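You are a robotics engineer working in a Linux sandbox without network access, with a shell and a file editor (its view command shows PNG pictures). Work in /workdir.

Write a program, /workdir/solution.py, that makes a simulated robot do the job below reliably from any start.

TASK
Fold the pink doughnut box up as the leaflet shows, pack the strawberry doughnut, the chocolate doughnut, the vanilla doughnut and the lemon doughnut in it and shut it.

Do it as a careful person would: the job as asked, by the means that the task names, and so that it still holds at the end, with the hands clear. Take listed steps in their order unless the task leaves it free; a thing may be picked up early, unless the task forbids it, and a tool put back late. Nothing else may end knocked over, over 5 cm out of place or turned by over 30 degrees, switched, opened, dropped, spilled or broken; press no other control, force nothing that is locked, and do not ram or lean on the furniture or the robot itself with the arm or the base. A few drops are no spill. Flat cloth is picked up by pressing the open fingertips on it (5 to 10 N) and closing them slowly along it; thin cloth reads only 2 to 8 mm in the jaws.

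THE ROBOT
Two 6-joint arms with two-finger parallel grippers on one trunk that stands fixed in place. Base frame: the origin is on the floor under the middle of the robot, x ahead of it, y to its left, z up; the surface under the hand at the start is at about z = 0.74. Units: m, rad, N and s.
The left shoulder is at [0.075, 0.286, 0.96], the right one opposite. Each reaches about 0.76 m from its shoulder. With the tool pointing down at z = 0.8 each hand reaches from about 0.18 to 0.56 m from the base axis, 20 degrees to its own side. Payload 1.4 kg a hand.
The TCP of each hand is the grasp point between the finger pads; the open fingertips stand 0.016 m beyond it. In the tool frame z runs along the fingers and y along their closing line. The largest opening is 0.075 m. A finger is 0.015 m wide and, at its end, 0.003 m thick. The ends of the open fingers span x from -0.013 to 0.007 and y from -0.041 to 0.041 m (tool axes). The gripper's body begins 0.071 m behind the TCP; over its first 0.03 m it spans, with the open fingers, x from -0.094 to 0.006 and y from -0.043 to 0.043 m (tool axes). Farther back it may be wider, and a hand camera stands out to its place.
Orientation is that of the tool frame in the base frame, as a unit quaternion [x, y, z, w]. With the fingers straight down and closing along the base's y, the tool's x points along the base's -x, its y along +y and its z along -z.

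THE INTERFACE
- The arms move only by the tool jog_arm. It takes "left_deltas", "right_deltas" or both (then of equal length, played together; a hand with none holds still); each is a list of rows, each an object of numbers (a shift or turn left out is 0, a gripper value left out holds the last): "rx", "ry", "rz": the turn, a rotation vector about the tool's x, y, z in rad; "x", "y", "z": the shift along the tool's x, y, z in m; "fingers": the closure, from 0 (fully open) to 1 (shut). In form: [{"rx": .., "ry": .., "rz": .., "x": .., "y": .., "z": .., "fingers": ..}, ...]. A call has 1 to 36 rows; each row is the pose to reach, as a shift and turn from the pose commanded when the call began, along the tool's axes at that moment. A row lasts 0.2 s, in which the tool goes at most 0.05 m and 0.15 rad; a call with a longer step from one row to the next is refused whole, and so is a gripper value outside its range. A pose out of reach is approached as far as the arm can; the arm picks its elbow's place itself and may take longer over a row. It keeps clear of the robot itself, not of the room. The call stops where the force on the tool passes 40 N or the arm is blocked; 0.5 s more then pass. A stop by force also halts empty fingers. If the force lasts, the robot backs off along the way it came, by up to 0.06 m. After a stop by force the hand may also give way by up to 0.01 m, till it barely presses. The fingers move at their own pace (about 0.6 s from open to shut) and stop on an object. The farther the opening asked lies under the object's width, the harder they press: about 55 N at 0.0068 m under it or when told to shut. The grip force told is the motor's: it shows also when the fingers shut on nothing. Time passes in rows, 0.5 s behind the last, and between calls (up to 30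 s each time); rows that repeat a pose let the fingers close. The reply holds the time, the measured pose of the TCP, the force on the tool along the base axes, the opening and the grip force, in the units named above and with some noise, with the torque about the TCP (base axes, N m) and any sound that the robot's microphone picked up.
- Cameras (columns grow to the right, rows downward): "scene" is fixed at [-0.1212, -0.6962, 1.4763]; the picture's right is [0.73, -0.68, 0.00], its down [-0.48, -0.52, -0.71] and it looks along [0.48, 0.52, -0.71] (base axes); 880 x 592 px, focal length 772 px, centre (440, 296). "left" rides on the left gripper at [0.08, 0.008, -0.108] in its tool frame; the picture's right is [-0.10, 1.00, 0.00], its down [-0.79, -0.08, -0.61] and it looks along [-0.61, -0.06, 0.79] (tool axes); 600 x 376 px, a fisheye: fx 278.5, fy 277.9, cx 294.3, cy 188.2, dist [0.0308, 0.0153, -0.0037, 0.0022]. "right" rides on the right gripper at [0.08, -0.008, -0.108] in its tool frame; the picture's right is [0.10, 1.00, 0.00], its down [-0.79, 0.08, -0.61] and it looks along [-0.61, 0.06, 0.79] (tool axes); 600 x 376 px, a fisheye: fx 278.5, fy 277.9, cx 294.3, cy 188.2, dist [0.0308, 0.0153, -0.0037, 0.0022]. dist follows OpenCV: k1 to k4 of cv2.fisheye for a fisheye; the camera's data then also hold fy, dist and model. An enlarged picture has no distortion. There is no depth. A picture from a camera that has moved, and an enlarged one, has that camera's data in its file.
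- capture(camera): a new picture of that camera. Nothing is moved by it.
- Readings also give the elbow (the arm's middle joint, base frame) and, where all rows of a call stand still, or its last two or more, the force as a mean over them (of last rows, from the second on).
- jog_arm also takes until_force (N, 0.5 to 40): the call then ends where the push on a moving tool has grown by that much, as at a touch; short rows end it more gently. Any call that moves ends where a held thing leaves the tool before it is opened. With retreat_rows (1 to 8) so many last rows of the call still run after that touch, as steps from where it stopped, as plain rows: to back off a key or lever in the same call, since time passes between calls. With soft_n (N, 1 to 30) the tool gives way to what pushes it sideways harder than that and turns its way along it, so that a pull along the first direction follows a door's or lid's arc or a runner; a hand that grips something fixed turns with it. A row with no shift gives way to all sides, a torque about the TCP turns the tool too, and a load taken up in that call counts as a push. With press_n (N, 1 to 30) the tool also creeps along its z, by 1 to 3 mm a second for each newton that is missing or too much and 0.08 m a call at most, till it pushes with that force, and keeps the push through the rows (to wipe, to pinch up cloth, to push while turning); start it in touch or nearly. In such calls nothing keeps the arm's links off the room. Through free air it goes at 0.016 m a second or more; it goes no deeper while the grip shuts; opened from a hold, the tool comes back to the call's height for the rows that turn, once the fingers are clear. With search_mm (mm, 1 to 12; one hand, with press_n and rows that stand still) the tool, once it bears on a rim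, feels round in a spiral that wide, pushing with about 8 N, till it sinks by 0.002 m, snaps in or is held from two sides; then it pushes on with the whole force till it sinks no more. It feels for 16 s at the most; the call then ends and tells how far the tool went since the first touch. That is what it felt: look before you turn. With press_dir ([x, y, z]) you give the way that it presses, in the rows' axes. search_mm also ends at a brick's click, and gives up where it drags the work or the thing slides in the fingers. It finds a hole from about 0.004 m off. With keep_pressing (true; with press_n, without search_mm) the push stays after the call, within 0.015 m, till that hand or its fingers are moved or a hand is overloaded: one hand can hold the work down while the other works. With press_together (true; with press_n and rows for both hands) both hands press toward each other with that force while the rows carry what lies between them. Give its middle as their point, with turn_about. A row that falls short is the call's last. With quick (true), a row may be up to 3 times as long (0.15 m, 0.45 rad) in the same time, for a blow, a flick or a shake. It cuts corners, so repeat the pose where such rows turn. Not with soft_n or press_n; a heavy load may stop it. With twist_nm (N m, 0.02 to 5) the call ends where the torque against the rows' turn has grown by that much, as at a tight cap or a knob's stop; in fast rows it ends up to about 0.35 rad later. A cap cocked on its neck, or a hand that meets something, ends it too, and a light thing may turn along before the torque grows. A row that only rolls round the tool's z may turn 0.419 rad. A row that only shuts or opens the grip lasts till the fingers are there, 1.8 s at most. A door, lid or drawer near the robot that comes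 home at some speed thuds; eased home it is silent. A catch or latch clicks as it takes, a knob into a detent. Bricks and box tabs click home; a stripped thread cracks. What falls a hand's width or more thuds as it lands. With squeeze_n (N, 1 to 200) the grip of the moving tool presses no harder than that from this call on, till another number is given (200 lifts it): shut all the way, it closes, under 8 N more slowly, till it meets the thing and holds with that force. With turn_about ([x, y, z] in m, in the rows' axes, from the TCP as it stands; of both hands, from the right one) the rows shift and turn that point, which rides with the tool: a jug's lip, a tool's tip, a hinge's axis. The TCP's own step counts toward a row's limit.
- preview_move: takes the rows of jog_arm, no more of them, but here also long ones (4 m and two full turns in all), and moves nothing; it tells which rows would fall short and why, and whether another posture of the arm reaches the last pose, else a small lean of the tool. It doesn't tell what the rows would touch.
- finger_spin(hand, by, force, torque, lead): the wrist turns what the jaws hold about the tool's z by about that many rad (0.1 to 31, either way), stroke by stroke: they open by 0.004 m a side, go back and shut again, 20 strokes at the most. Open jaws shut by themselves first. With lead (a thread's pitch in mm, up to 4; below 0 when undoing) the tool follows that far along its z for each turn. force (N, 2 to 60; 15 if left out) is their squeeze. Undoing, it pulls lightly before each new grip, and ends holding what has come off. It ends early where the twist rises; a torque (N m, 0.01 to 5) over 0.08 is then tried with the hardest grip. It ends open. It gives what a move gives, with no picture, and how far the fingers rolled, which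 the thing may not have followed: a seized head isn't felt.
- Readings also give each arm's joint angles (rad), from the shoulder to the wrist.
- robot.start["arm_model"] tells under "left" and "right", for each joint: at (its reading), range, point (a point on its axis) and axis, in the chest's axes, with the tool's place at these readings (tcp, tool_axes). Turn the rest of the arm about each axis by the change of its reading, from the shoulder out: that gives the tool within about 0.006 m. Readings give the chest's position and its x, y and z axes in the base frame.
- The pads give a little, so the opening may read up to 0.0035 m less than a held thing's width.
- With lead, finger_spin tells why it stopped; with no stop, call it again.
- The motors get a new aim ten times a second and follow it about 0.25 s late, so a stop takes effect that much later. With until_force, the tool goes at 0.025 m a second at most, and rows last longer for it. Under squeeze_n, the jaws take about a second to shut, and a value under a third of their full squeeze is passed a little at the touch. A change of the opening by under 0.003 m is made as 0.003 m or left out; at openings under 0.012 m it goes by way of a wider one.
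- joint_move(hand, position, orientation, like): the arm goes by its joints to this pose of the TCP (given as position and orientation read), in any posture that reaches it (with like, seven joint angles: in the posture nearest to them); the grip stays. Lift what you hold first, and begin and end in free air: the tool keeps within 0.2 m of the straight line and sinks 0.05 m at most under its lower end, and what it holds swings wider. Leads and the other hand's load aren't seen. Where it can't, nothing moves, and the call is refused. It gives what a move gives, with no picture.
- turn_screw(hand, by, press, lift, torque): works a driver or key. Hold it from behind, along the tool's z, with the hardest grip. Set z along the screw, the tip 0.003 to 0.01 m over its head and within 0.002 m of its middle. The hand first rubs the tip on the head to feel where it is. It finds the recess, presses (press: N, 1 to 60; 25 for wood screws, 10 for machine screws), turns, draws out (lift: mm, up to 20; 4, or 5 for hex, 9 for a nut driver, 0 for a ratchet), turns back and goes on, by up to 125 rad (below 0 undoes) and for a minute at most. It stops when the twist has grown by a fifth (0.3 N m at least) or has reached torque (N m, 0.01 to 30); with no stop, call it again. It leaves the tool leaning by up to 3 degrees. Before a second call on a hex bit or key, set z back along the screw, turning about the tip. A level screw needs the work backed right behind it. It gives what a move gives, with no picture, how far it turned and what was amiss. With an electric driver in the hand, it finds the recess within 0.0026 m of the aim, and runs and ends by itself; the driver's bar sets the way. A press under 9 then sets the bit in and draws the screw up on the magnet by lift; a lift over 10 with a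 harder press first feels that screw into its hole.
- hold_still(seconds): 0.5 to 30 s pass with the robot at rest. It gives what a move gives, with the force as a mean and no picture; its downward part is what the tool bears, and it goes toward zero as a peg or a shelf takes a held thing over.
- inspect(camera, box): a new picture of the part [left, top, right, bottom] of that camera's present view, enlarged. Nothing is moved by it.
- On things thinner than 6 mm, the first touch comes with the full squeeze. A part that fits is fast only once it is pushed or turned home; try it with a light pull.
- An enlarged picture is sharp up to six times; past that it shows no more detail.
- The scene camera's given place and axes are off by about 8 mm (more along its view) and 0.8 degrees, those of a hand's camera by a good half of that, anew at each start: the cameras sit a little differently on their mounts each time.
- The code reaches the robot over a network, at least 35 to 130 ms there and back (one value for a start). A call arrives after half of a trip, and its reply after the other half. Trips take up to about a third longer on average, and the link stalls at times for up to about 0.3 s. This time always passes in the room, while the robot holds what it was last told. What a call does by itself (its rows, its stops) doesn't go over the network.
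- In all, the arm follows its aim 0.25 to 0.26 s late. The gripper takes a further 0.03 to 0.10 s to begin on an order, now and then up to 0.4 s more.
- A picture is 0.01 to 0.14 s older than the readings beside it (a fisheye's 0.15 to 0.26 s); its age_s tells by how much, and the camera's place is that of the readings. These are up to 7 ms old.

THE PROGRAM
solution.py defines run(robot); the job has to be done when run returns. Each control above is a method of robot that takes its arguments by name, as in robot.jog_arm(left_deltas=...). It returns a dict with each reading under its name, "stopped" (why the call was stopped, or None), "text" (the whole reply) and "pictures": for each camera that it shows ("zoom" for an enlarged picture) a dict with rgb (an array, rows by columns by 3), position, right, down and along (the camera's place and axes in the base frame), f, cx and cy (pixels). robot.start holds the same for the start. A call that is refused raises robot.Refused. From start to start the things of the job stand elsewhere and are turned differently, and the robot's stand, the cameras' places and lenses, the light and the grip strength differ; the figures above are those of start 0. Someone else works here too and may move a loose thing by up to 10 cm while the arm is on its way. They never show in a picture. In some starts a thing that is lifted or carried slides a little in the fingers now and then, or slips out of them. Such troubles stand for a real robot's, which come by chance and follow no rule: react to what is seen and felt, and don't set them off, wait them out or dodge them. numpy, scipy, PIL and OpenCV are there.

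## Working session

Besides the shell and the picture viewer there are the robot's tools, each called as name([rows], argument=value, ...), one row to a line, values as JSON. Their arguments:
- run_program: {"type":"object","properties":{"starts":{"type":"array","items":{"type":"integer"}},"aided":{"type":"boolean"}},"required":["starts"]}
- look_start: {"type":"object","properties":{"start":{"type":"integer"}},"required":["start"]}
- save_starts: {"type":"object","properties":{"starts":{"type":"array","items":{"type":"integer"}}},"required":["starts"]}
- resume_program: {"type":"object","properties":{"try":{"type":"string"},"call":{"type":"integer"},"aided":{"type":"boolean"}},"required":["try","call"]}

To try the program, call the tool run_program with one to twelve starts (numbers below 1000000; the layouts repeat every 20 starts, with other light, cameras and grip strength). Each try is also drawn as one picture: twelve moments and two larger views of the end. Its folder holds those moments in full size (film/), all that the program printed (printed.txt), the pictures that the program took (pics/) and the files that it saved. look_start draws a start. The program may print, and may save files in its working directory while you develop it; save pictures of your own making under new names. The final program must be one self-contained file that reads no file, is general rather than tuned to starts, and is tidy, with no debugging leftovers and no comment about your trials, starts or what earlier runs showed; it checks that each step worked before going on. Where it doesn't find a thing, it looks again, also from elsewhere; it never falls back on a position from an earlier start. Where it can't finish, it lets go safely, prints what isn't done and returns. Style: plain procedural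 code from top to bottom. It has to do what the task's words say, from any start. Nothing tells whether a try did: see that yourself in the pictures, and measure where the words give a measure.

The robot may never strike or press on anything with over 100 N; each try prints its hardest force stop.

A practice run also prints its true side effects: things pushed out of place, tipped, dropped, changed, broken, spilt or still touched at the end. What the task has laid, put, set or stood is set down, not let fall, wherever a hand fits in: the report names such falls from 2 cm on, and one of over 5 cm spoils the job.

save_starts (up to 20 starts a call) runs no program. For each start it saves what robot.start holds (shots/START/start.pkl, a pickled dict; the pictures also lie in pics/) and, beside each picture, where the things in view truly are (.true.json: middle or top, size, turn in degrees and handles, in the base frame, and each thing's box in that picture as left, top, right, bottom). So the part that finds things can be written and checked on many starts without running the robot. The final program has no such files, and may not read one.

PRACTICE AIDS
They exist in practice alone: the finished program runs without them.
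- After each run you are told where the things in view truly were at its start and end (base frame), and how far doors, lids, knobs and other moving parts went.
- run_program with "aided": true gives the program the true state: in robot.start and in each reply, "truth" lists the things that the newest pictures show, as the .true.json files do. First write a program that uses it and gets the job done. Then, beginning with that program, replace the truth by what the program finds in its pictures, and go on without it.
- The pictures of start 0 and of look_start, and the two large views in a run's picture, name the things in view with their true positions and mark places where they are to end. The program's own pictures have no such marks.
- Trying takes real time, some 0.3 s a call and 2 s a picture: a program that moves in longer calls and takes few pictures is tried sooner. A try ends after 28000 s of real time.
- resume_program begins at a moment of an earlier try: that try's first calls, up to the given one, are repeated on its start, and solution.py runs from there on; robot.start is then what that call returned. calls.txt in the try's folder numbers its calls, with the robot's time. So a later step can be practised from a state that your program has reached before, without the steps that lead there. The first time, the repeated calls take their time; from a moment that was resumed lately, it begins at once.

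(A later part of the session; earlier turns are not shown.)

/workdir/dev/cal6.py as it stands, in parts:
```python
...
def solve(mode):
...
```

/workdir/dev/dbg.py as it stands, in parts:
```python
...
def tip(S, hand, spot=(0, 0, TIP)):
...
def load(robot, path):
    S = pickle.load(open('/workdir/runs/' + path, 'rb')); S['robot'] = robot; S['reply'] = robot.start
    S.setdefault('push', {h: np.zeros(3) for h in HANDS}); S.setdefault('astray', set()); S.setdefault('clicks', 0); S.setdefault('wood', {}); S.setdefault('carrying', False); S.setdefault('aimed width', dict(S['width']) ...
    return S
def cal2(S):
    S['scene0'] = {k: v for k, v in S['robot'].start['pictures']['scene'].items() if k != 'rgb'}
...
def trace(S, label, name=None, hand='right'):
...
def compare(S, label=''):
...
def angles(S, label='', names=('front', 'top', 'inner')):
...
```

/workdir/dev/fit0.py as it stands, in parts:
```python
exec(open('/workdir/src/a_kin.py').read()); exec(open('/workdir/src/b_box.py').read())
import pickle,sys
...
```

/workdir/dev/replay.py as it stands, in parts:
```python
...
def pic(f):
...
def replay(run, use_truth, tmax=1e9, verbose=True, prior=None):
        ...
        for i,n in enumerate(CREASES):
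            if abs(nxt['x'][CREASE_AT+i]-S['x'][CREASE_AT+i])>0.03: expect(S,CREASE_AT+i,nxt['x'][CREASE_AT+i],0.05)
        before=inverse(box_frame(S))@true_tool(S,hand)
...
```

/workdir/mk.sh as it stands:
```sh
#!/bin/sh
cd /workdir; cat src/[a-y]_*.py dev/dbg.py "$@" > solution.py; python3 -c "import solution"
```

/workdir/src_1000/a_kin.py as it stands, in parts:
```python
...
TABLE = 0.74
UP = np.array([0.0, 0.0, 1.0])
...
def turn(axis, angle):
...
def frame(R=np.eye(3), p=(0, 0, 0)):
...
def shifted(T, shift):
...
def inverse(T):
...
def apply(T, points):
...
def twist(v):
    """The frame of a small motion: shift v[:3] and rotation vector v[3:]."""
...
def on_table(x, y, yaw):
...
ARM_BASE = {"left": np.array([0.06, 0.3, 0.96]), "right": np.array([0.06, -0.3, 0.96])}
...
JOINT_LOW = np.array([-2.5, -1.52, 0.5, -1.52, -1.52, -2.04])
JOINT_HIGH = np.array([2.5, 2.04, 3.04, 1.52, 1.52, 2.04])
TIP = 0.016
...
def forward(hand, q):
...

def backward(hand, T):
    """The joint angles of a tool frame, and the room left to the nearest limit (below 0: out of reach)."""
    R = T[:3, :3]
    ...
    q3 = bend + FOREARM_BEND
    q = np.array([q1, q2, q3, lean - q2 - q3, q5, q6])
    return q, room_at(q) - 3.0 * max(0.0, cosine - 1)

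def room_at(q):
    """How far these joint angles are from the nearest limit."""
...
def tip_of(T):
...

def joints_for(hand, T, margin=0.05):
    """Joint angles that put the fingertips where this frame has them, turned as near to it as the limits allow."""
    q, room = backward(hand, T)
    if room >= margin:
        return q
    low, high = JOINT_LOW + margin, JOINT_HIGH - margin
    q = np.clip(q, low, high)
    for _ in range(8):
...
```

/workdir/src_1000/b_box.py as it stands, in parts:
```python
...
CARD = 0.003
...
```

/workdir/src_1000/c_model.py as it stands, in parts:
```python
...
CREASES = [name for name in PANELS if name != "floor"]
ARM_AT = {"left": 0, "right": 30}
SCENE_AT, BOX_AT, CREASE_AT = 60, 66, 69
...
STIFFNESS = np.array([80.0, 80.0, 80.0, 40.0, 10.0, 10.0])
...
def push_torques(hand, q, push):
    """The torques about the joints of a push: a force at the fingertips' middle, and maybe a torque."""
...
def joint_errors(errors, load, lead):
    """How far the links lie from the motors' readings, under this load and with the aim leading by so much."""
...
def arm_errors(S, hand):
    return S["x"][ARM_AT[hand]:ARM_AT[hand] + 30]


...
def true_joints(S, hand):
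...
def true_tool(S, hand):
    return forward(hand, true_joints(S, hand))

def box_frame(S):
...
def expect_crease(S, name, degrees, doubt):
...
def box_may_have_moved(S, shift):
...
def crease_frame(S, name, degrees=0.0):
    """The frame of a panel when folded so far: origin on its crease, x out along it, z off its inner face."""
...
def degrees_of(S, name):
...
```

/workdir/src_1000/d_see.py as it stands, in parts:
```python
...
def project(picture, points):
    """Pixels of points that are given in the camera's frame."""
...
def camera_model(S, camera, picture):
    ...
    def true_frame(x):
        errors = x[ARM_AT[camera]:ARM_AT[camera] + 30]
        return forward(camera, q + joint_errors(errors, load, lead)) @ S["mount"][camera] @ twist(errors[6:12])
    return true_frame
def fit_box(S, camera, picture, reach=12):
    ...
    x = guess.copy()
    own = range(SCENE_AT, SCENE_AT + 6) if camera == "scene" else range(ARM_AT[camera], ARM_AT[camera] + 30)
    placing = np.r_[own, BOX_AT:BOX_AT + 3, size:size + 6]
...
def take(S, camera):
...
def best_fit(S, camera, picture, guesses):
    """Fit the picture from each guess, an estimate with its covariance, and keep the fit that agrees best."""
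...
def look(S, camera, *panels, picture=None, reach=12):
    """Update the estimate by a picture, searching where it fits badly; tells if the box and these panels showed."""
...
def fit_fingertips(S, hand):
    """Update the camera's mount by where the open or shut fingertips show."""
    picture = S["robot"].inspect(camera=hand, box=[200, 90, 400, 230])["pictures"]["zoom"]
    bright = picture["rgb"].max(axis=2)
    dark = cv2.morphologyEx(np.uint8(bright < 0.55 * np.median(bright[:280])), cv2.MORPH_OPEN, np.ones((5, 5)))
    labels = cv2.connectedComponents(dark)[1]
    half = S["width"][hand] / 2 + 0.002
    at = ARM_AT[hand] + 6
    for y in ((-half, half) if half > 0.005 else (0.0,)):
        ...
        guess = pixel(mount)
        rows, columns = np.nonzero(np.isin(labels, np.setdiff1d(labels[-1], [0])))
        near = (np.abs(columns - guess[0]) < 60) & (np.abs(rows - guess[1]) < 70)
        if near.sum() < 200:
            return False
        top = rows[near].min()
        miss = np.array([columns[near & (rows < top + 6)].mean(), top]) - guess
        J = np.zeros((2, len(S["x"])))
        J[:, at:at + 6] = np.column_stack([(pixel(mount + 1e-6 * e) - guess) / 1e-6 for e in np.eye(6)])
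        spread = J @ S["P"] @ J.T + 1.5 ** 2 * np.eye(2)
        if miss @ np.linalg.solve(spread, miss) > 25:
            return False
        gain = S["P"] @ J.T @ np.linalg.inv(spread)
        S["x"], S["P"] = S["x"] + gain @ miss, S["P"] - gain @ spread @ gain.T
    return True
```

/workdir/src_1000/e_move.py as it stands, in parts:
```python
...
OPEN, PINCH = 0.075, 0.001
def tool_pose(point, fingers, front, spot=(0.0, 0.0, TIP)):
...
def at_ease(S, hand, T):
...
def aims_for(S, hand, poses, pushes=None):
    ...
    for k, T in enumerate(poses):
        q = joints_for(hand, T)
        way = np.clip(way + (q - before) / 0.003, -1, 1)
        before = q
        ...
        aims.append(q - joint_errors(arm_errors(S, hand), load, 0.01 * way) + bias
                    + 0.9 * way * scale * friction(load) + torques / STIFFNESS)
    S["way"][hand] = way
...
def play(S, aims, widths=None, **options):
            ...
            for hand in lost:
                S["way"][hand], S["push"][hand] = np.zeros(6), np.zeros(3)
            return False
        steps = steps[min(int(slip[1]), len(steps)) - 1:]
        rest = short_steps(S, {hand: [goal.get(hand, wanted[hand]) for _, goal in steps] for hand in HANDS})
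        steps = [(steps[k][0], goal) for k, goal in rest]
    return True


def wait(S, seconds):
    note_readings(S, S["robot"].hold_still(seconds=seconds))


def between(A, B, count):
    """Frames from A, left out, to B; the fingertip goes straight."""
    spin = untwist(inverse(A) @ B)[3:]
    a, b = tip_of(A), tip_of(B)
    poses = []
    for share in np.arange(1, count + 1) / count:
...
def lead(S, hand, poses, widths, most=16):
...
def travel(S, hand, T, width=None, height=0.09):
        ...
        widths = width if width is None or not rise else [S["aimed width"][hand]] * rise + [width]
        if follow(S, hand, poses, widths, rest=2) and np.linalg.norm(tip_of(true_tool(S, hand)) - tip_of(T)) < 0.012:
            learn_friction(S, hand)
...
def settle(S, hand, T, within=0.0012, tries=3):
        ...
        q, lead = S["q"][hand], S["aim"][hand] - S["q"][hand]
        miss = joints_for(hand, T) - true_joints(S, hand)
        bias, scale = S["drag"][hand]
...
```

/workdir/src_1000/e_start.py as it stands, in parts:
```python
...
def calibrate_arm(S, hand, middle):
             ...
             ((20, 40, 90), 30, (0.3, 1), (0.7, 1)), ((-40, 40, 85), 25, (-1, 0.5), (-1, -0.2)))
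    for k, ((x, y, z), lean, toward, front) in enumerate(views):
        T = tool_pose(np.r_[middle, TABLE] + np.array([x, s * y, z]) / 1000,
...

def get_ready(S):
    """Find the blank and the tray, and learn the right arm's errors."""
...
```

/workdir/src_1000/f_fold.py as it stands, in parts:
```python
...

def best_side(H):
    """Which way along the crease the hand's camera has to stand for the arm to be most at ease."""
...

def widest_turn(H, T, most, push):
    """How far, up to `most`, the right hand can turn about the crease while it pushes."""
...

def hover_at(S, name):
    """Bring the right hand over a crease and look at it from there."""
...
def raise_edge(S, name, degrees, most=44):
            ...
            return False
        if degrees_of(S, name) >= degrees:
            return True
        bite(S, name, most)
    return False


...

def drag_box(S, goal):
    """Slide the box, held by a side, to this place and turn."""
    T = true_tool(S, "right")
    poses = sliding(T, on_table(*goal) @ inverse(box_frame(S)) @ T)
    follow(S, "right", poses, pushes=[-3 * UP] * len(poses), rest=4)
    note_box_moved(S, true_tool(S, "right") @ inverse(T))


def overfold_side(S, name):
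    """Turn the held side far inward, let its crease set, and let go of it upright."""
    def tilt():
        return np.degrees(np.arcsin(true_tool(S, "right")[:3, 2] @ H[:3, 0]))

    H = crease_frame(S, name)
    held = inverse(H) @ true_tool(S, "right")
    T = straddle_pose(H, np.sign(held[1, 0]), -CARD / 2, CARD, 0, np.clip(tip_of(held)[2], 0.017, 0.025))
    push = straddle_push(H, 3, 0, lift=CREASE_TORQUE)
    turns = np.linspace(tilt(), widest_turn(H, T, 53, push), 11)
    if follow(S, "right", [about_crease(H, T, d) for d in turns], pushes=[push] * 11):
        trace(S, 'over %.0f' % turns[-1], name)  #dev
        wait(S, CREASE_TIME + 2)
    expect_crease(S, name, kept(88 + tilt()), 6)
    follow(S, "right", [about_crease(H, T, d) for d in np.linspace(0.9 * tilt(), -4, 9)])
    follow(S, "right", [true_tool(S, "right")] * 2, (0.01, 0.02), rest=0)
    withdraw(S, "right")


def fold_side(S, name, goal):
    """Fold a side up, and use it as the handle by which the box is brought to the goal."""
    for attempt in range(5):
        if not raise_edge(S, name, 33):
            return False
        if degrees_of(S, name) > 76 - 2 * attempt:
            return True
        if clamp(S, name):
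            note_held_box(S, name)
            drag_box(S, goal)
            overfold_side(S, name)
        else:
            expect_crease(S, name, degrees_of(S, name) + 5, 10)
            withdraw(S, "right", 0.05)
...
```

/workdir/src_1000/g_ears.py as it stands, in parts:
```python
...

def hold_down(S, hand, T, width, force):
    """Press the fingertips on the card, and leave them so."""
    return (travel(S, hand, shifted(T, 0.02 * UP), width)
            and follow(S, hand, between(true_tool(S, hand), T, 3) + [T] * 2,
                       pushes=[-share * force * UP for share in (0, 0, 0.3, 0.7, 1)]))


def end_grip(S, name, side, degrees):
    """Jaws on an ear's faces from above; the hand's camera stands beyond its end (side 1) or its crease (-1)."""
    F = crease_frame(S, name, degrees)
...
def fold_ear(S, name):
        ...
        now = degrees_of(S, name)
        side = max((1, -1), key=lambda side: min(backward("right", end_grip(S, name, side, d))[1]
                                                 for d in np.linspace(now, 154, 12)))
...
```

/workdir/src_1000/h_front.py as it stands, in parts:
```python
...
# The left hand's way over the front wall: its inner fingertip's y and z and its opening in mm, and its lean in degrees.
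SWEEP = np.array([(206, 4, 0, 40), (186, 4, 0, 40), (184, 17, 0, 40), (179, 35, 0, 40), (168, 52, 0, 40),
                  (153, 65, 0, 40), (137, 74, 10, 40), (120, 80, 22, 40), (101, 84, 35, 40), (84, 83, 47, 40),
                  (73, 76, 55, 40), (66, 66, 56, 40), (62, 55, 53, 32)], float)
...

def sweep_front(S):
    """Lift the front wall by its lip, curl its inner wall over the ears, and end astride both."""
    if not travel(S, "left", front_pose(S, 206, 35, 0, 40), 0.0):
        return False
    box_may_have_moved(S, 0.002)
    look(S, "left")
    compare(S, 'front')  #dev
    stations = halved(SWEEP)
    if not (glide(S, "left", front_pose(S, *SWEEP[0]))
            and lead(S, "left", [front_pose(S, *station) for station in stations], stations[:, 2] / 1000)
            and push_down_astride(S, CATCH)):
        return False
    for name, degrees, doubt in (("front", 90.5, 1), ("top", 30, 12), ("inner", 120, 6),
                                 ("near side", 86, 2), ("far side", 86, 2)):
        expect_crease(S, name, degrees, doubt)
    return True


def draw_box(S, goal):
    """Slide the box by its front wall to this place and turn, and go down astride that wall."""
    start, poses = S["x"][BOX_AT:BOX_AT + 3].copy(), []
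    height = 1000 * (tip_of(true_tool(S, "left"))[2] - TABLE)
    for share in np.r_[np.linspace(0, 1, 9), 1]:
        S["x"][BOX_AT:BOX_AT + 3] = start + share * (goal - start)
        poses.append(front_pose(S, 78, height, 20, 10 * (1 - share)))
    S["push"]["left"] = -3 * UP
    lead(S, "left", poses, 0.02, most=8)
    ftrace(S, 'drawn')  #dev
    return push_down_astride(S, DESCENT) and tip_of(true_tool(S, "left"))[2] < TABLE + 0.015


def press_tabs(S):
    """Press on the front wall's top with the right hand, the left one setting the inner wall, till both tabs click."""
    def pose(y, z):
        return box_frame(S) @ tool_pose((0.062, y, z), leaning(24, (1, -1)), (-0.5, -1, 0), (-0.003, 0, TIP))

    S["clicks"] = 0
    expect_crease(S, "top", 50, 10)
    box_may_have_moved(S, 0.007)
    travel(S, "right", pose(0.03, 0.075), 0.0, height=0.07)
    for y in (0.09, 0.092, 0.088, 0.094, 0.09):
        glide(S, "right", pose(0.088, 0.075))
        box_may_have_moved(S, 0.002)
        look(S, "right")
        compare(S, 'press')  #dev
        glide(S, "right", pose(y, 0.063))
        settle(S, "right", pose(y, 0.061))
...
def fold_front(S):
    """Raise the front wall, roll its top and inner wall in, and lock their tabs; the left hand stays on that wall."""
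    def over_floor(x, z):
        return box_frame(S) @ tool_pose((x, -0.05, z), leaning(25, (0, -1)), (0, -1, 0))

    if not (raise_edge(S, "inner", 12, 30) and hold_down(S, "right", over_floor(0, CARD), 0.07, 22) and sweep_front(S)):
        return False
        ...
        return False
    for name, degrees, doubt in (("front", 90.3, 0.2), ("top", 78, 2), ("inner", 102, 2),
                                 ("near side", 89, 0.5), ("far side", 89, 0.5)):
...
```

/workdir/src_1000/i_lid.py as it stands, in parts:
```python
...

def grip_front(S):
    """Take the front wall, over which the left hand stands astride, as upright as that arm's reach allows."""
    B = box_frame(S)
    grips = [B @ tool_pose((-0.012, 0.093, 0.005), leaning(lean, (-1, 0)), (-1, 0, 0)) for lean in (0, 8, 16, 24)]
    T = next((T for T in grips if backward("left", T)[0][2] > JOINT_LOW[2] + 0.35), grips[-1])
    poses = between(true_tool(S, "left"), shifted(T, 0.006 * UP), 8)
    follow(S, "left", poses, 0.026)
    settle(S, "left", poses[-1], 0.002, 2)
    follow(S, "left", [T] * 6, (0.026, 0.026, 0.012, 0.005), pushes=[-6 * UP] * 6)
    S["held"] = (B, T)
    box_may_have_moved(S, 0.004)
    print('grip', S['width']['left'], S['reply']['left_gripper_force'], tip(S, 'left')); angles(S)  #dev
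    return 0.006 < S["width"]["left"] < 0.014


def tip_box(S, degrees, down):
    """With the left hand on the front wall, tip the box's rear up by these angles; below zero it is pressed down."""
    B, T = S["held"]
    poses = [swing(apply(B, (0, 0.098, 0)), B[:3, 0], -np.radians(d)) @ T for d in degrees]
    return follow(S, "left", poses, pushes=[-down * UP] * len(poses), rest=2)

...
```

```bash
cd /workdir; cat > ed.py <<'E'
def sub(f,a,b,n=1):
    p='/workdir/'+(f if '/' in f else 'src/'+f); s=open(p).read()
    assert s.count(a)>=1,(f,a); assert n==0 or s.count(a)==n,(f,a,s.count(a))
    open(p,'w').write(s.replace(a,b))
def block(f,a,b,new):
    """replace from the start of a up to the start of b"""
    p='/workdir/'+(f if '/' in f else 'src/'+f); s=open(p).read()
    i=s.index(a); j=len(s) if b is None else s.index(b,i+1)
    open(p,'w').write(s[:i]+new+s[j:])
E
cat > a.py <<'E'
from ed import *
sub('a_kin.py','''def backward(hand, T):
    """The joint angles of a tool frame, and the room left to the nearest limit (below 0: out of reach)."""''','''def backward(hand, T, zero=0.0):
    """The joint angles of a tool frame, counted from `zero`, and the room left to the nearest limit (below 0: none)."""''')
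sub('a_kin.py',"q = np.array([q1, q2, q3, lean - q2 - q3, q5, q6])","q = np.array([q1, q2, q3, lean - q2 - q3, q5, q6]) - zero")
block('a_kin.py','def joints_for','    q = np.clip(q, low, high)','''def joints_for(hand, T, zero=0.0, margin=0.05):
    """The links' angles that put the fingertips where this frame has them, turned as near to it as the limits allow."""
    q, room = backward(hand, T, zero)
    if room >= margin:
        return q + zero
    low, high = JOINT_LOW + zero + margin, JOINT_HIGH + zero - margin
''')
sub('a_kin.py','    q = np.clip(q, low, high)','    q = np.clip(q + zero, low, high)')
block('c_model.py','ARM_AT =','STIFFNESS','''ARM_AT = {"left": slice(0, 36), "right": slice(36, 72)}
SCENE_AT, BOX_AT, CREASE_AT = 72, 78, 81
# Six numbers each: the joints' zero errors, the camera's mount, the joints' sag under load, their play under load,
# their play against the motor, and the arm's seat on the trunk.
ARM_GUESS = np.ravel([(0, -2, 4, 0, 0, 0), (0, 0, 0, 0, 0, 0), (0, 1, 1, 3.5, 5.5, 5), (0, 0, 0, 1, 1.4, 3.2),
                      (-3.4, -1.1, -0.2, -0.7, -1.3, -1.3), (0, 0, 0, 0, -17, 0)]) / 1000
ARM_DOUBT = np.ravel([(10, 8, 10, 45, 45, 45), (3, 3, 4, 6, 6, 6), (0.1, 0.6, 1, 2.5, 4, 5), (0.1, 0.1, 0.1, 0.8, 1.2, 1.5),
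                      (0.7, 0.4, 0.4, 0.5, 0.6, 0.7), (25, 25, 15, 3, 4, 0.5)]) / 1000
''')
sub('c_model.py','''np.zeros(6), np.zeros(3)
    return S
''','''np.zeros(6), np.zeros(3)
        # Whatever the joints' errors, at the start the tool lies within some millimetres of its reading.
        observe(S, lambda x: true_tool({**S, "x": x}, hand)[:3, 3], start[hand + "_position"], (0.003, 0.005, 0.003))
    return S


def observe(S, model, value, noise):
    """Update the estimate by a measured value, which this function of it foretells; refuses one that is far off."""
    guess = model(S["x"])
    J = np.column_stack([(model(S["x"] + 1e-6 * e) - guess) / 1e-6 for e in np.eye(len(S["x"]))])
    spread, miss = J @ S["P"] @ J.T + np.diag(noise) ** 2, value - guess
    if miss @ np.linalg.solve(spread, miss) > 25:
        return False
    gain = S["P"] @ J.T @ np.linalg.inv(spread)
    S["x"], S["P"] = S["x"] + gain @ miss, S["P"] - gain @ spread @ gain.T
    return True
''')
sub('c_model.py','''    return S["x"][ARM_AT[hand]:ARM_AT[hand] + 30]
''','''    return S["x"][ARM_AT[hand]]


def seat_frame(hand, errors):
    """How far the whole arm sits from where the readings have it."""
    return frame(p=ARM_BASE[hand]) @ twist(errors[30:]) @ frame(p=-ARM_BASE[hand])


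def readings_for(S, hand, T):
    """The joint readings at a true frame of the tool, and the room left to the nearest limit."""
    errors = arm_errors(S, hand)
    return backward(hand, inverse(seat_frame(hand, errors)) @ T, errors[:6])


def links_for(S, hand, T):
    """The links' angles that come nearest to a true frame of the tool."""
    errors = arm_errors(S, hand)
    return joints_for(hand, inverse(seat_frame(hand, errors)) @ T, errors[:6])
''')
sub('c_model.py','return forward(hand, true_joints(S, hand))','return seat_frame(hand, arm_errors(S, hand)) @ forward(hand, true_joints(S, hand))')
sub('d_see.py','''        errors = x[ARM_AT[camera]:ARM_AT[camera] + 30]
        return forward(camera, q + joint_errors(errors, load, lead)) @ S["mount"][camera] @ twist(errors[6:12])''','''        errors = x[ARM_AT[camera]]
        tool = seat_frame(camera, errors) @ forward(camera, q + joint_errors(errors, load, lead))
        return tool @ S["mount"][camera] @ twist(errors[6:12])''')
sub('d_see.py','own = range(SCENE_AT, SCENE_AT + 6) if camera == "scene" else range(ARM_AT[camera], ARM_AT[camera] + 30)','own = slice(SCENE_AT, SCENE_AT + 6) if camera == "scene" else ARM_AT[camera]')
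block('d_see.py','    at = ARM_AT[hand] + 6',None,'''    rows, columns = np.nonzero(np.isin(labels, np.setdiff1d(labels[-1], [0])))
    for y in ((-half, half) if half > 0.005 else (0.0,)):
        def pixel(x):
            return project(picture, apply(inverse(S["mount"][hand] @ twist(x[ARM_AT[hand]][6:12])), (0.005, y, TIP)))
        guess = pixel(S["x"])
        near = (np.abs(columns - guess[0]) < 60) & (np.abs(rows - guess[1]) < 70)
        if near.sum() < 200:
            return False
        top = rows[near].min()
        if not observe(S, pixel, np.array([columns[near & (rows < top + 6)].mean(), top]), (1.5, 1.5)):
            return False
    return True
''')
sub('e_move.py','''    q, room = backward(hand, T)
    q = q - arm_errors(S, hand)[:6]
    if room < 0.05 or room_at(q) < 0.06:''','''    q, room = readings_for(S, hand, T)
    if room < 0.06:''')
sub('e_move.py','        q = joints_for(hand, T)\n','        q = links_for(S, hand, T)\n')
sub('e_move.py','miss = joints_for(hand, T) - true','miss = links_for(S, hand, T) - true')
sub('e_move.py','tip_of(T)) < 0.012:','tip_of(T)) < 0.02:')
block('f_fold.py','def best_side','def hover_at','''def best_side(S, H):
    """Which way along the crease the hand's camera has to stand for the arm to be most at ease."""
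    return max((1, -1), key=lambda side: min(readings_for(S, "right", straddle_pose(H, side, 0, 0.05, tilt))[1]
                                             for tilt in (0, 20, 35)))


def widest_turn(S, H, T, most, push):
    """How far, up to `most`, the right hand can turn about the crease while it pushes."""
    for degrees in np.arange(most, 20, -2):
        q, room = readings_for(S, "right", about_crease(H, T, degrees))
        if room > 0.04 and room_at(q + push_torques("right", q, push) / STIFFNESS) > 0.03:
            return degrees
    return 20.0


''')
sub('f_fold.py','best_side(H)','best_side(S, H)',0)
sub('f_fold.py','widest_turn(H,','widest_turn(S, H,',0)
sub('g_ears.py','min(backward("right", end_grip','min(readings_for(S, "right", end_grip')
sub('dev/dbg.py','''S['reply'] = robot.start
''','''S['reply'] = robot.start
    if len(S['x']) < CREASE_AT + len(CREASES):
        at = [30] * 6 + [60] * 6; S['x'] = np.insert(S['x'], at, 0); S['P'] = np.insert(np.insert(S['P'], at, 0, 0), at, 0, 1); S['P'] += np.diag((np.diag(S['P']) == 0) * 1e-9)
''')
s=open('dev/replay.py').read()
s=s.replace("nxt['x'][CREASE_AT+i]","nxt['x'][i-len(CREASES)]")
open('dev/replay.py','w').write(s)
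E
python3 a.py; ./mk.sh dev/full.py; python3 dev/replay.py 066_start19 0 430; python3 dev/replay.py 057_start0 0 430 | tail -22
```

```text
  9 right 1.00 tcp err [4.9 6.8 2. ] box err [2.3 2. ] jump [-1.8 -0.9  0.8]
 14 right 0.99 tcp err [ 4.   9.8 -7.7] box err [2.  1.9] jump [ 0.2  0.3 -1.4]
tips right True [-2.1  0.2  2.9  0.8  6.6  1.5]
 19 right 1.00 tcp err [ 2.4  8.2 -4.7] box err [1.6 1.7] jump [-0.1 -0.3  0.4]
tips right True [-1.9  0.2  3.1  0.9  5.9  0.7]
 26 right 0.99 tcp err [ 1.4  2.  -5. ] box err [0.7 2.2] jump [ 1.  -0.4 -0.1]
 37 right 1.00 tcp err [ 1.8  2.8 -4.2] box err [0.8 1.1] jump [0.1 0.4 0.3]
 55 right 1.00 tcp err [ 1.   1.6 -4.9] box err [1.3 1.1] jump [-0.5  0.2 -0.1]
 74 right 0.98 tcp err [ 1.   1.6 -4.9] box err [1.5 1.4] jump [-0.2 -0.7 -0.1]
 82 right 0.99 tcp err [ 1.9  2.4 -4.3] box err [1.8 2. ] jump [-0.4 -0.4 -0.1]
101 right 0.99 tcp err [ 1.   1.5 -5. ] box err [0.9 1.6] jump [ 0.8  1.8 -0.1]
133 right 0.97 tcp err [ 2.3  8.7 -2.1] box err [0.  1.9] jump [ 0.6 -0.6  0.1]
136 right 0.99 tcp err [ 2.   3.  -2.4] box err [2.3 2.5] jump [-2.4 -0.8 -0.2]
156 right 1.00 tcp err [ 2.1  3.3 -2.4] box err [3.  3.5] jump [-0.7  0.8  0. ]
178 right 0.99 tcp err [ 2.1  3.4 -2.2] box err [2.8 3.1] jump [ 0.3 -0.1  0.1]
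204 right 0.97 tcp err [ 1.3  5.  -3.4] box err [3.  4.2] jump [-0.1 -2.2  0. ]
217 left  1.00 tcp err [-6.6 -4.6 -0.5] box err [0.7 4.2] jump [ 4.2 -1.   0.1]
tips left False [-0.8 -5.  -4.7  4.9  5.8  4.8]
233 left  0.98 tcp err [-5.4 -6.5 -0.3] box err [-0.2  2.5] jump [ 0.8  0.6 -0.7]
tips left True [-0.2 -4.6 -5.1  9.   3.1  0.1]
243 right 0.95 tcp err [ 1.9  7.6 -3.9] box err [1.6 3.1] jump [-1.7 -0.7  0.2]
268 right 0.99 tcp err [2.6 9.3 0.2] box err [2.4 2.4] jump [-0.7  0.8  0. ]
273 right 0.99 tcp err [ 1.5 -0.9 -1.8] box err [2.6 4.8] jump [-0.5 -2.5 -0.1]
298 right 1.00 tcp err [1.2 0.3 0.1] box err [1.3 3.9] jump [ 1.8  0.7 -0. ]
312 right 0.99 tcp err [ 6.4 17.  -2.6] box err [0.5 4. ] jump [ 1.4 -0.6 -0. ]
335 right 0.99 tcp err [ 2.7 13.2 -3.3] box err [1.5 3.5] jump [-1.2  0.7 -0. ]
340 right 0.99 tcp err [ 3.6 -9.  -5.3] box err [0.7 2.9] jump [ 0.5  0.6 -0.3]
363 right 0.96 tcp err [ 0.3 -2.7 -3.2] box err [0.9 3.6] jump [ 0.2 -0.5 -0.1]
380 right 0.99 tcp err [ 2.  -4.4 -0.9] box err [0.4 3.3] jump [-0.3  0.3 -0.1]
396 right 1.00 tcp err [ 2.  -4.5 -1.1] box err [-0.7  4.4] jump [ 1.  -1.1 -0.1]
414 right 0.97 tcp err [ 2.  -4.6 -1.1] box err [0.5 4.5] jump [-1.3 -0.2 -0.1]
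426 left  1.00 tcp err [-4.2 -0.3  4.6] box err [1.1 2.9] jump [-0.9  2.3  0.4]
  8 right 1.00 tcp err [ 1.1 -6.5 -1.8] box err [3.3 0.4] jump [ 1.7  4.3 -0.3]
 12 right 0.99 tcp err [-1.3 -7.6 10.8] box err [ 3.  -1.8] jump [-0.2  3.   4.1]
tips right True [-6.8  0.6 -0.6 -1.9 -3.3  3.7]
 18 right 1.00 tcp err [ 3.  -2.6  4.9] box err [ 2.9 -2.5] jump [ 0.  -0.3  0.3]
tips right True [-6.7  0.7 -0.5 -1.5 -3.8  3.5]
 23 right 1.00 tcp err [ 6.9 -3.8 -0.2] box err [ 2.5 -2.2] jump [ 0.3 -0.2 -0. ]
 41 right 0.99 tcp err [ 6.2 -2.7 -0.5] box err [ 2.9 -2.6] jump [-0.4  0.3  0.1]
 59 right 0.99 tcp err [ 6.2 -2.7 -0.4] box err [ 2.7 -2. ] jump [ 0.1 -0.8  0.1]
 90 right 0.99 tcp err [ 0.8  1.8 -0.7] box err [ 2.8 -1.9] jump [-0.3  1.3 -0.1]
 93 right 1.00 tcp err [ 0.5 -0.3  0.9] box err [ 3.6 -3.4] jump [-1.   2.3 -0.3]
119 right 0.99 tcp err [0.3 0.5 0.8] box err [ 3.5 -2.2] jump [ 0.1  0.  -0.1]
138 right 1.00 tcp err [0.4 0.3 0.8] box err [ 3.9 -2.9] jump [-0.4  0.   0. ]
154 right 0.99 tcp err [0.4 0.2 0.7] box err [ 4.3 -2.6] jump [-0.5 -0.1 -0.1]
157 right 1.00 tcp err [ 0.7 -1.6  0.2] box err [ 4.  -3.3] jump [ 0.2  0.5 -0. ]
173 right 1.00 tcp err [0.6 0.3 0.8] box err [ 3.2 -2.3] jump [ 0.9 -0.7 -0. ]
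176 right 1.00 tcp err [ 0.9 -1.5  0.3] box err [ 3.3 -3.4] jump [-0.1  1.1 -0. ]
192 right 0.98 tcp err [0.8 0.3 0.7] box err [ 4.  -2.7] jump [-0.6 -0.1 -0. ]
195 right 0.98 tcp err [ 1. -1. -0.] box err [ 4.2 -3.4] jump [-0.3  0.7 -0. ]Traceback (most recent call last):
  File "/workdir/dev/replay.py", line 65, in <module>
    replay(sys.argv[1],int(sys.argv[2]),float(sys.argv[3]))
    ~~~~~~^^^^^^^^^^^^^^^^^^^^^^^^^^^^^^^^^^^^^^^^^^^^^^^^^
  File "/workdir/dev/replay.py", line 62, in replay
    for h in HANDS: print(h,np.round(1000*arm_errors(S,h).reshape(5,6),1).tolist())
                                          ~~~~~~~~~~~~~~~~~~~~~~~^^^^^
ValueError: cannot reshape array of size 36 into shape (5,6)
Traceback (most recent call last):
  File "/workdir/dev/replay.py", line 65, in <module>
    replay(sys.argv[1],int(sys.argv[2]),float(sys.argv[3]))
    ~~~~~~^^^^^^^^^^^^^^^^^^^^^^^^^^^^^^^^^^^^^^^^^^^^^^^^^
  File "/workdir/dev/replay.py", line 62, in replay
    for h in HANDS: print(h,np.round(1000*arm_errors(S,h).reshape(5,6),1).tolist())
                                          ~~~~~~~~~~~~~~~~~~~~~~~^^^^^
ValueError: cannot reshape array of size 36 into shape (5,6)
```

```bash
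cd /workdir; sed -i 's/reshape(5,6)/reshape(-1,6)/' dev/replay.py; python3 dev/mont.py m.png 4 330 runs/066_start19/pics/136_zoom.png runs/066_start19/pics/146_zoom.png runs/066_start19/pics/008_zoom.png runs/066_start19/pics/135_left.png; grep -n "press\|STEP 3\|grip\|drawn\|^8[36] 4\|^\[" runs/066_start12/printed.txt | tail -22 | cut -c1-170
```

```text
41:229 gripped w 2.2 50.5 [45.2  2.  -1. ] [0.0, 0.8, 1.8] -2.4 [-0.9 -2.4] -0
45:260 gripped w 2.2 51.1 [47.8 -4.5  0.7] [-1.3, -0.9, 4.3] 2.5 [-0.4 -5.6] -0
49:298 gripped w 2.0 51.3 [27.1 -5.1  0.4] [-1.7, -0.7, 2.2] -0.7 [ 0.4 -1.6] -0
53:330 gripped w 2.2 51.6 [28.2  4.8 -0.4] [-1.0, -0.1, 2.9] -1.3 [ 0.8 -4.6] -0
71:drawn [79.9  3.2] [100.1   3.3] 3.3 [90, 41, 123] [1. 2.] -1.0 0
74:83 4 [82.1  3.1] [99.5  3. ] 9.7 [90, 44, 123] [0. 3.] -1.0 0
75:86 4 [87.   2.7] [100.4   2.7] 8.7 [90, 51, 122] [0. 3.] -1.0 0
76:472 press near 0.98 top 45/51 [ 347.1 -113.4] -0.4 ([0.35, -0.117], -1.0)
79:484 press near 0.98 inner 103/120 top 75/57 [ 346.2 -112.5] -0.2 ([0.349, -0.117], -1.0)
81:[60.4 85.5 51.4] [4.9, 3.1, 25.1] 491  [90.5, 81.4, 97.6] [ 2.8 -4.5] 0 heard: click, click
82:496 pressed on [90.5, 87.8, 92.7] [ 2.8 -4.5] 0
84:500 STEP 3 True [89.2, 89.2, 89.7, 89.3, 89.6, 89.6, 89.4, 86.8, 92.4, -0.0, '?', '?', '?', '?'] [ 2.8 -4.5] 0
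85:grip 0.026 0.0 [-15.5  95.1   0.9]
```

View /workdir/m.png

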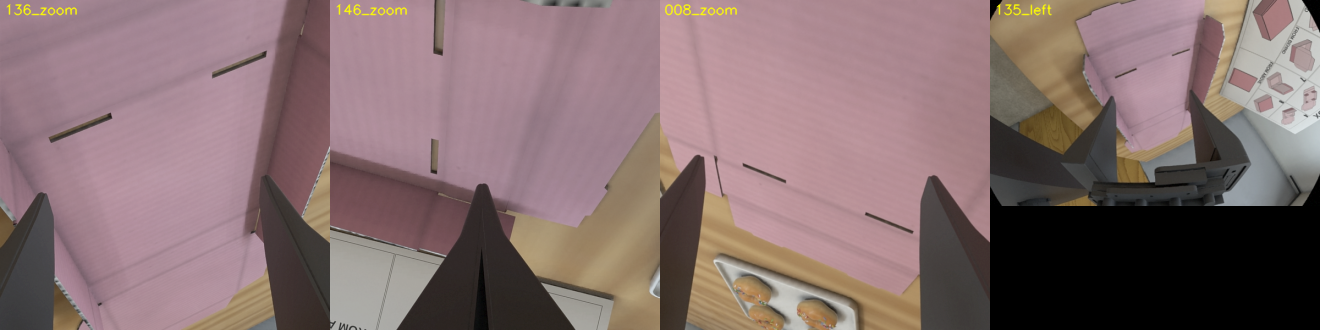

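```bash
cd /workdir; cat > a.py <<'E'
from ed import *
sub('d_see.py','''    bright = picture["rgb"].max(axis=2)
    dark = cv2.morphologyEx(np.uint8(bright < 0.55 * np.median(bright[:280])), cv2.MORPH_OPEN, np.ones((5, 5)))
''','''    bright, smooth = picture["rgb"].max(axis=2), cv2.GaussianBlur(picture["rgb"].astype(np.float32), (0, 0), 2)
    grey = np.ptp(smooth, axis=2) < 0.3 * smooth.max(axis=2)
    dark = cv2.morphologyEx(np.uint8(grey & (bright < 0.55 * np.median(bright[:280]))), cv2.MORPH_OPEN, np.ones((5, 5)))
''')
block('e_start.py','    for k, ((x, y, z), lean, toward, front)','def get_ready','''    measured = set()
    for k, ((x, y, z), lean, toward, front) in enumerate(views):
        T = tool_pose(np.r_[middle, TABLE] + np.array([x, s * y, z]) / 1000,
                      leaning(lean, (toward[0], s * toward[1])), (front[0], s * front[1], 0))
        width = OPEN if k < 2 or (k == 2 and OPEN not in measured) else 0.0
        if at_ease(S, hand, T) and travel(S, hand, T, width):
            look(S, hand, reach=28)
            if width not in measured and fit_fingertips(S, hand):
                measured.add(width)
            compare(S, 'cal %s %d %s' % (hand, k, measured))  #dev


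''')
block('f_fold.py','def drag_box',None,'''def drag_box(S, goal):
    """Slide the box, held by a side, to this place and turn."""
    T = true_tool(S, "right")
    poses = sliding(T, on_table(*goal) @ inverse(box_frame(S)) @ T)
    if follow(S, "right", poses, pushes=[-3 * UP] * len(poses), rest=2):
        lead(S, "right", poses[-1:] * 4, 0.0, most=6)
    note_box_moved(S, true_tool(S, "right") @ inverse(T))


def overfold_side(S, name):
    """Turn the held side far inward, let its crease set, and bring it back upright."""
    def tilt():
        return np.degrees(np.arcsin(true_tool(S, "right")[:3, 2] @ H[:3, 0]))

    H = crease_frame(S, name)
    held = inverse(H) @ true_tool(S, "right")
    T = straddle_pose(H, np.sign(held[1, 0]), -CARD / 2, CARD, 0, np.clip(tip_of(held)[2], 0.017, 0.025))
    push = straddle_push(H, 3, 0, lift=CREASE_TORQUE)
    turns = np.linspace(tilt(), widest_turn(S, H, T, 53, push), 11)
    if follow(S, "right", [about_crease(H, T, d) for d in turns], pushes=[push] * 11):
        trace(S, 'over %.0f' % turns[-1], name)  #dev
        wait(S, CREASE_TIME + 2)
    expect_crease(S, name, kept(88 + tilt()), 6)
    follow(S, "right", [about_crease(H, T, d) for d in np.linspace(0.9 * tilt(), -4, 9)])


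def fold_side(S, name, goal):
    """Fold a side up, and use it as the handle by which the box is brought to the goal."""
    for attempt in range(6):
        if not raise_edge(S, name, 33):
            return False
        stands = degrees_of(S, name) > 76 - 1.5 * attempt
        if stands and np.linalg.norm(S["x"][BOX_AT:BOX_AT + 2] - goal[:2]) < 0.012 + 0.002 * attempt:
            return True
        if clamp(S, name):
            note_held_box(S, name)
            drag_box(S, goal)
            if not stands:
                overfold_side(S, name)
                note_held_box(S, name)
            follow(S, "right", [true_tool(S, "right")] * 2, (0.01, 0.02), rest=0)
            withdraw(S, "right")
        else:
            expect_crease(S, name, degrees_of(S, name) + 5, 10)
            withdraw(S, "right", 0.05)
    return False


def fold_sides(S):
    """Fold both sides up, and bring the blank square before the robot and clear of the tray.
    A blank that lies near is first pushed off by its far side, turned a little to spare what stands behind it."""
    y = min(-0.18, S["tray"][:, 1].min() - 0.234)
    for _ in range(3):
        x = S["x"][BOX_AT]
        plan = [("far side", (0.368, y, -0.08)), ("near side", (0.355, y, 0.0))]
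        if x >= 0.355:
            plan = [(name, (min(x, 0.37), y, 0.0)) for name in ("near side", "far side")]
        if all(fold_side(S, name, goal) for name, goal in plan):
            return True
    return False
''')
sub('f_fold.py','''        if degrees_of(S, name) >= degrees:
            return True
        bite''','''        if degrees_of(S, name) >= degrees:
            return True
        if name == "near side" and S["x"][BOX_AT] < 0.345:
            return False
        bite''')
block('g_ears.py','def hold_down','def end_grip','''def hold_down(S, hand, T, width, force):
    """Press the fingertips on the card, and leave them so."""
    return any(travel(S, hand, shifted(T, 0.02 * UP), width)
               and follow(S, hand, between(true_tool(S, hand), T, 4) + [T] * 2,
                          pushes=-np.outer((0, 0, 0, 0.3, 0.7, 1), most * UP))
               for most in (force, 0.85 * force, 0.7 * force))


''')
sub('h_front.py','''SWEEP = np.array([(206, 4, 0, 40), (186, 4, 0, 40), (184, 17, 0, 40), (179, 35, 0, 40), (168, 52, 0, 40),
                  (153, 65, 0, 40), (137, 74, 10, 40),''','''SWEEP = np.array([(206, 4, 0, 40), (182, 4, 0, 40), (178, 15, 0, 40), (172, 33, 0, 40), (163, 49, 0, 40),
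                  (151, 63, 0, 40), (137, 74, 10, 40),''')
block('h_front.py','def sweep_front','def draw_box','''def sweep_front(S):
    """Lift the front wall by its lip, curl its inner wall over the ears, and end astride both."""
    if not travel(S, "left", front_pose(S, 206, 35, 0, 40), 0.0):
        return False
    box_may_have_moved(S, 0.002)
    look(S, "left")
    compare(S, 'front')  #dev
    stations = halved(SWEEP)
    return (glide(S, "left", front_pose(S, *SWEEP[0]))
            and lead(S, "left", [front_pose(S, *station) for station in stations], stations[:, 2] / 1000)
            and push_down_astride(S, CATCH))


def front_is_up(S):
    """Look whether the front wall stands in the left hand's jaws, or how else it lies."""
    picture, guesses = take(S, "right"), []
    box_may_have_moved(S, 0.004)
    for front, top, inner in ((2, 0, 20), (20, 5, 30), (45, 20, 50), (90.5, 30, 120)):
        for name, degrees, doubt in (("front", front, 1 if front > 90 else 12), ("top", top, 12), ("inner", inner, 8),
                                     ("near side", 84, 3), ("far side", 84, 3)):
            expect_crease(S, name, degrees, doubt)
        guesses.append((S["x"].copy(), S["P"].copy()))
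    best_fit(S, "right", picture, guesses)
    compare(S, 'up? front top inner')  #dev
    return degrees_of(S, "front") > 75


def raise_front(S):
    """Sweep the front wall up, while the right hand holds the floor down, till it is seen to stand."""
    def over_floor(x, z):
        return box_frame(S) @ tool_pose((x, -0.05, z), leaning(25, (0, -1)), (0, -1, 0))

    for _ in range(3):
        if not (raise_edge(S, "inner", 17, 42) and hold_down(S, "right", over_floor(0, CARD), 0.07, 22)):
            return False
        swept = sweep_front(S)
        if not swept:
            withdraw(S, "left")
        withdraw(S, "right")
        travel(S, "right", over_floor(0.03, 0.08), 0.0, height=0.07)
        if front_is_up(S) and swept:
            return True
        withdraw(S, "left")
        park(S, "left", 0.12)
    return False


''')
sub('h_front.py','''    for y in (0.09, 0.092, 0.088, 0.094, 0.09):
        glide(S, "right", pose(0.088, 0.075))
        box_may_have_moved(S, 0.002)
        look(S, "right")
        compare(S, 'press')  #dev
''','''    for y in (0.093, 0.095, 0.091, 0.096, 0.093):
        glide(S, "right", pose(0.088, 0.075))
        box_may_have_moved(S, 0.002)
        if not look(S, "right"):
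            continue
        compare(S, 'press')  #dev
''')
block('h_front.py','    def over_floor(x, z):\n        return box_frame(S) @ tool_pose((x, -0.05, z), leaning(25, (0, -1)), (0, -1, 0))\n\n    if not (raise_edge(S, "inner", 12','    for name, degrees, doubt in (("front", 90.3','''    goal = np.array([0.35, min(-0.12, S["tray"][:, 1].min() - 0.135), 0.0])
    if not (raise_front(S) and draw_box(S, goal) and press_tabs(S)):
        return False
''')
block('i_lid.py','def grip_front','def tip_box','''def grip_front(S):
    """Take the front wall, over which the left hand stands astride, as upright as that arm's reach allows."""
    B = box_frame(S)
    grips = [B @ tool_pose((-0.012, 0.093, 0.006 + lean / 8000), leaning(lean, (-1, 0)), (-1, 0, 0)) for lean in (0, 8, 16, 24)]
    T = next((T for T in grips if readings_for(S, "left", T)[0][2] > JOINT_LOW[2] + 0.35), grips[-1])
    for _ in range(3):
        poses = between(true_tool(S, "left"), shifted(T, 0.008 * UP), 8)
        follow(S, "left", poses, 0.026)
        settle(S, "left", poses[-1], 0.002, 2)
        if (follow(S, "left", between(poses[-1], T, 4) + [T] * 3, (0.026,) * 4 + (0.018, 0.012, 0.005),
                   pushes=-np.outer((0, 0, 0, 0, 1, 2, 3), UP)) and 0.006 < S["width"]["left"] < 0.014):
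            S["held"] = (B, T)
            box_may_have_moved(S, 0.004)
            print('grip', S['width']['left'], S['reply']['left_gripper_force'], tip(S, 'left')); angles(S)  #dev
            return True
        withdraw(S, "left", 0.026, 0.02)
    return False


''')
E
python3 a.py; ./mk.sh dev/full.py; python3 dev/replay.py 066_start19 0 240 | grep "tips\|\[\["; cat src/d_sweets.py | head -50
```

```text
tips right False [-1.2  0.2  4.   0.7  4.7  4.2]
tips right False [-1.1 -0.2  4.   0.6  3.8  3.4]
tips left False [-0.8 -5.1 -4.5  4.6  5.8  4.7]
tips left True [-0.2 -4.6 -5.   9.1  3.3  0.2]
left [[0.2, 1.5, 0.6, -63.0, -22.0, 36.6], [-0.2, -4.6, -5.0, 9.1, 3.3, 0.2], [0.0, 1.3, 0.8, 2.1, 5.4, 5.0], [0.0, 0.0, -0.0, 0.7, 1.3, 3.2], [-3.4, -1.1, -0.2, -0.6, -1.3, -1.2], [-11.2, 6.2, 0.2, 0.6, -17.5, 0.0]]
right [[-5.7, 0.4, 8.2, 55.9, 23.0, 11.1], [-1.2, -0.4, 4.3, 0.6, 2.9, 2.9], [-0.0, 0.6, 1.2, 4.6, 6.1, 5.0], [-0.0, 0.0, 0.0, 1.3, 1.6, 3.1], [-3.5, -1.4, 0.0, -1.0, -1.3, -1.2], [18.2, 2.6, -1.8, 1.0, -12.0, -0.0]]


# ---------------------------------------------------------------- seeing the tray and the doughnuts

GRID_STEP = 0.002
GRID = np.stack(np.meshgrid(np.arange(0.06, 0.72, GRID_STEP), np.arange(-0.56, 0.56, GRID_STEP), indexing="ij"), axis=-1)
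TRAY_HALF, DOUGHNUT_RADIUS, DOUGHNUT_MIDDLE = 0.09, 0.026, 0.0145


def top_view(S, camera, picture, height):
    """The picture laid on a level grid this high over the table: its colours, and where they can be trusted."""
    V = camera_model(S, camera, picture)(S["x"])
    points = np.dstack([GRID, np.full(GRID.shape[:2], TABLE + height)])
    pixels = project(picture, apply(inverse(V), points))
    rgb = cv2.GaussianBlur(picture["rgb"].astype(np.float32), (0, 0), 0.7)
    dark = np.uint8(rgb.max(axis=2) < 0.5 * np.percentile(rgb.max(axis=2), 70)) & (np.ptp(rgb, axis=2) < 25)
    labels = cv2.connectedComponents(dark)[1]
    robot = (labels > 0) & (np.bincount(labels.ravel())[labels] > 1500)
    clear = cv2.erode(np.float32(~robot), np.ones((5, 5)), borderValue=0)
    steep = np.linalg.norm(points[..., :2] - V[:2, 3], axis=2) < 1.6 * (V[2, 3] - TABLE)
    return np.dstack([sample(rgb[..., k], pixels) for k in range(3)]), (sample(clear, pixels) > 0.99) & steep


def warmth(rgb):
    """How far a colour lies from grey toward orange."""
    return (rgb[..., 0] - rgb[..., 2]) / (rgb[..., 0] + 20)


def offsets(reach):
    """The grid's x and y within this reach of a middle cell."""
    steps = GRID_STEP * np.arange(-int(reach / GRID_STEP), int(reach / GRID_STEP) + 1)
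    return np.meshgrid(steps, steps, indexing="ij")


def mean_over(image, clear, shape):
    """For each cell the image's mean over the clear part of a shape laid there, and the share that is clear."""
    total, share = (cv2.filter2D(np.float32(layer), -1, np.float32(shape / shape.sum()), borderType=cv2.BORDER_CONSTANT)
                    for layer in (image * clear, clear))
    return total / np.maximum(share, 0.01), share


def see_tray(S, camera, picture):
    """The corners of the grey tray, or None."""
    rgb, clear = top_view(S, camera, picture, 0.006)
    x, y = offsets(1.7 * TRAY_HALF)
    best = (0.2, None)
    for yaw in np.radians(np.arange(-45, 45, 5)):
        out = np.maximum(np.abs(x * np.cos(yaw) + y * np.sin(yaw)), np.abs(y * np.cos(yaw) - x * np.sin(yaw))) - TRAY_HALF
        (rim, a), (table, b) = (mean_over(warmth(rgb), clear, np.abs(out - band) < 0.006) for band in (-0.007, 0.007))
        score = (table - rim) * (np.minimum(a, b) > 0.55)
```

```bash
cd /workdir; cat > a.py <<'E'
import sys; sys.path.insert(0,'dev')
from replay import *
fs=[f for r in ('066_start19','066_start12','066_start8','057_start0','054_start4','054_start17') for f in sorted(glob.glob('runs/%s/pics/*zoom.json'%r))]
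rows=[]
for f in fs:
    p=pic(f)
    if p['position'][2]>1.3: continue
    rgb=p['rgb']; sm=cv2.GaussianBlur(rgb.astype(np.float32),(0,0),2); b=sm.max(axis=2); med=np.median(b[:280])
    sat=np.ptp(sm,axis=2)/b
    im=np.hstack([rgb[250:450],np.dstack([np.uint8(np.clip(255*b/med,0,255))]*3)[250:450],np.dstack([np.uint8(np.clip(400*sat,0,255))]*3)[250:450]])
    rows.append(cv2.resize(im,None,fx=0.4,fy=0.4,interpolation=cv2.INTER_AREA))
print(len(rows)); rows+= [0*rows[0]]*(len(rows)%2); n=len(rows)//2
Image.fromarray(np.hstack([np.vstack(rows[:n]),np.vstack(rows[n:])])).save('m.png')
p=pic('runs/066_start19/pics/136_zoom.json')['rgb']; print(p[340,486],p[380,500],p[300,500],p[300,470],p[330,520],p[365,80],np.median(p[:280].max(axis=2)))
p=pic('runs/066_start19/pics/008_zoom.json')['rgb']; print(p[335,497],p[380,520],p[300,72],np.median(p[:280].max(axis=2)))
E
python3 a.py
```

```text
15
[40 34 32] [42 35 34] [78 49 52] [88 60 62] [89 54 58] [53 50 54] 140.0
[42 30 30] [40 30 29] [48 35 33] 160.0
```

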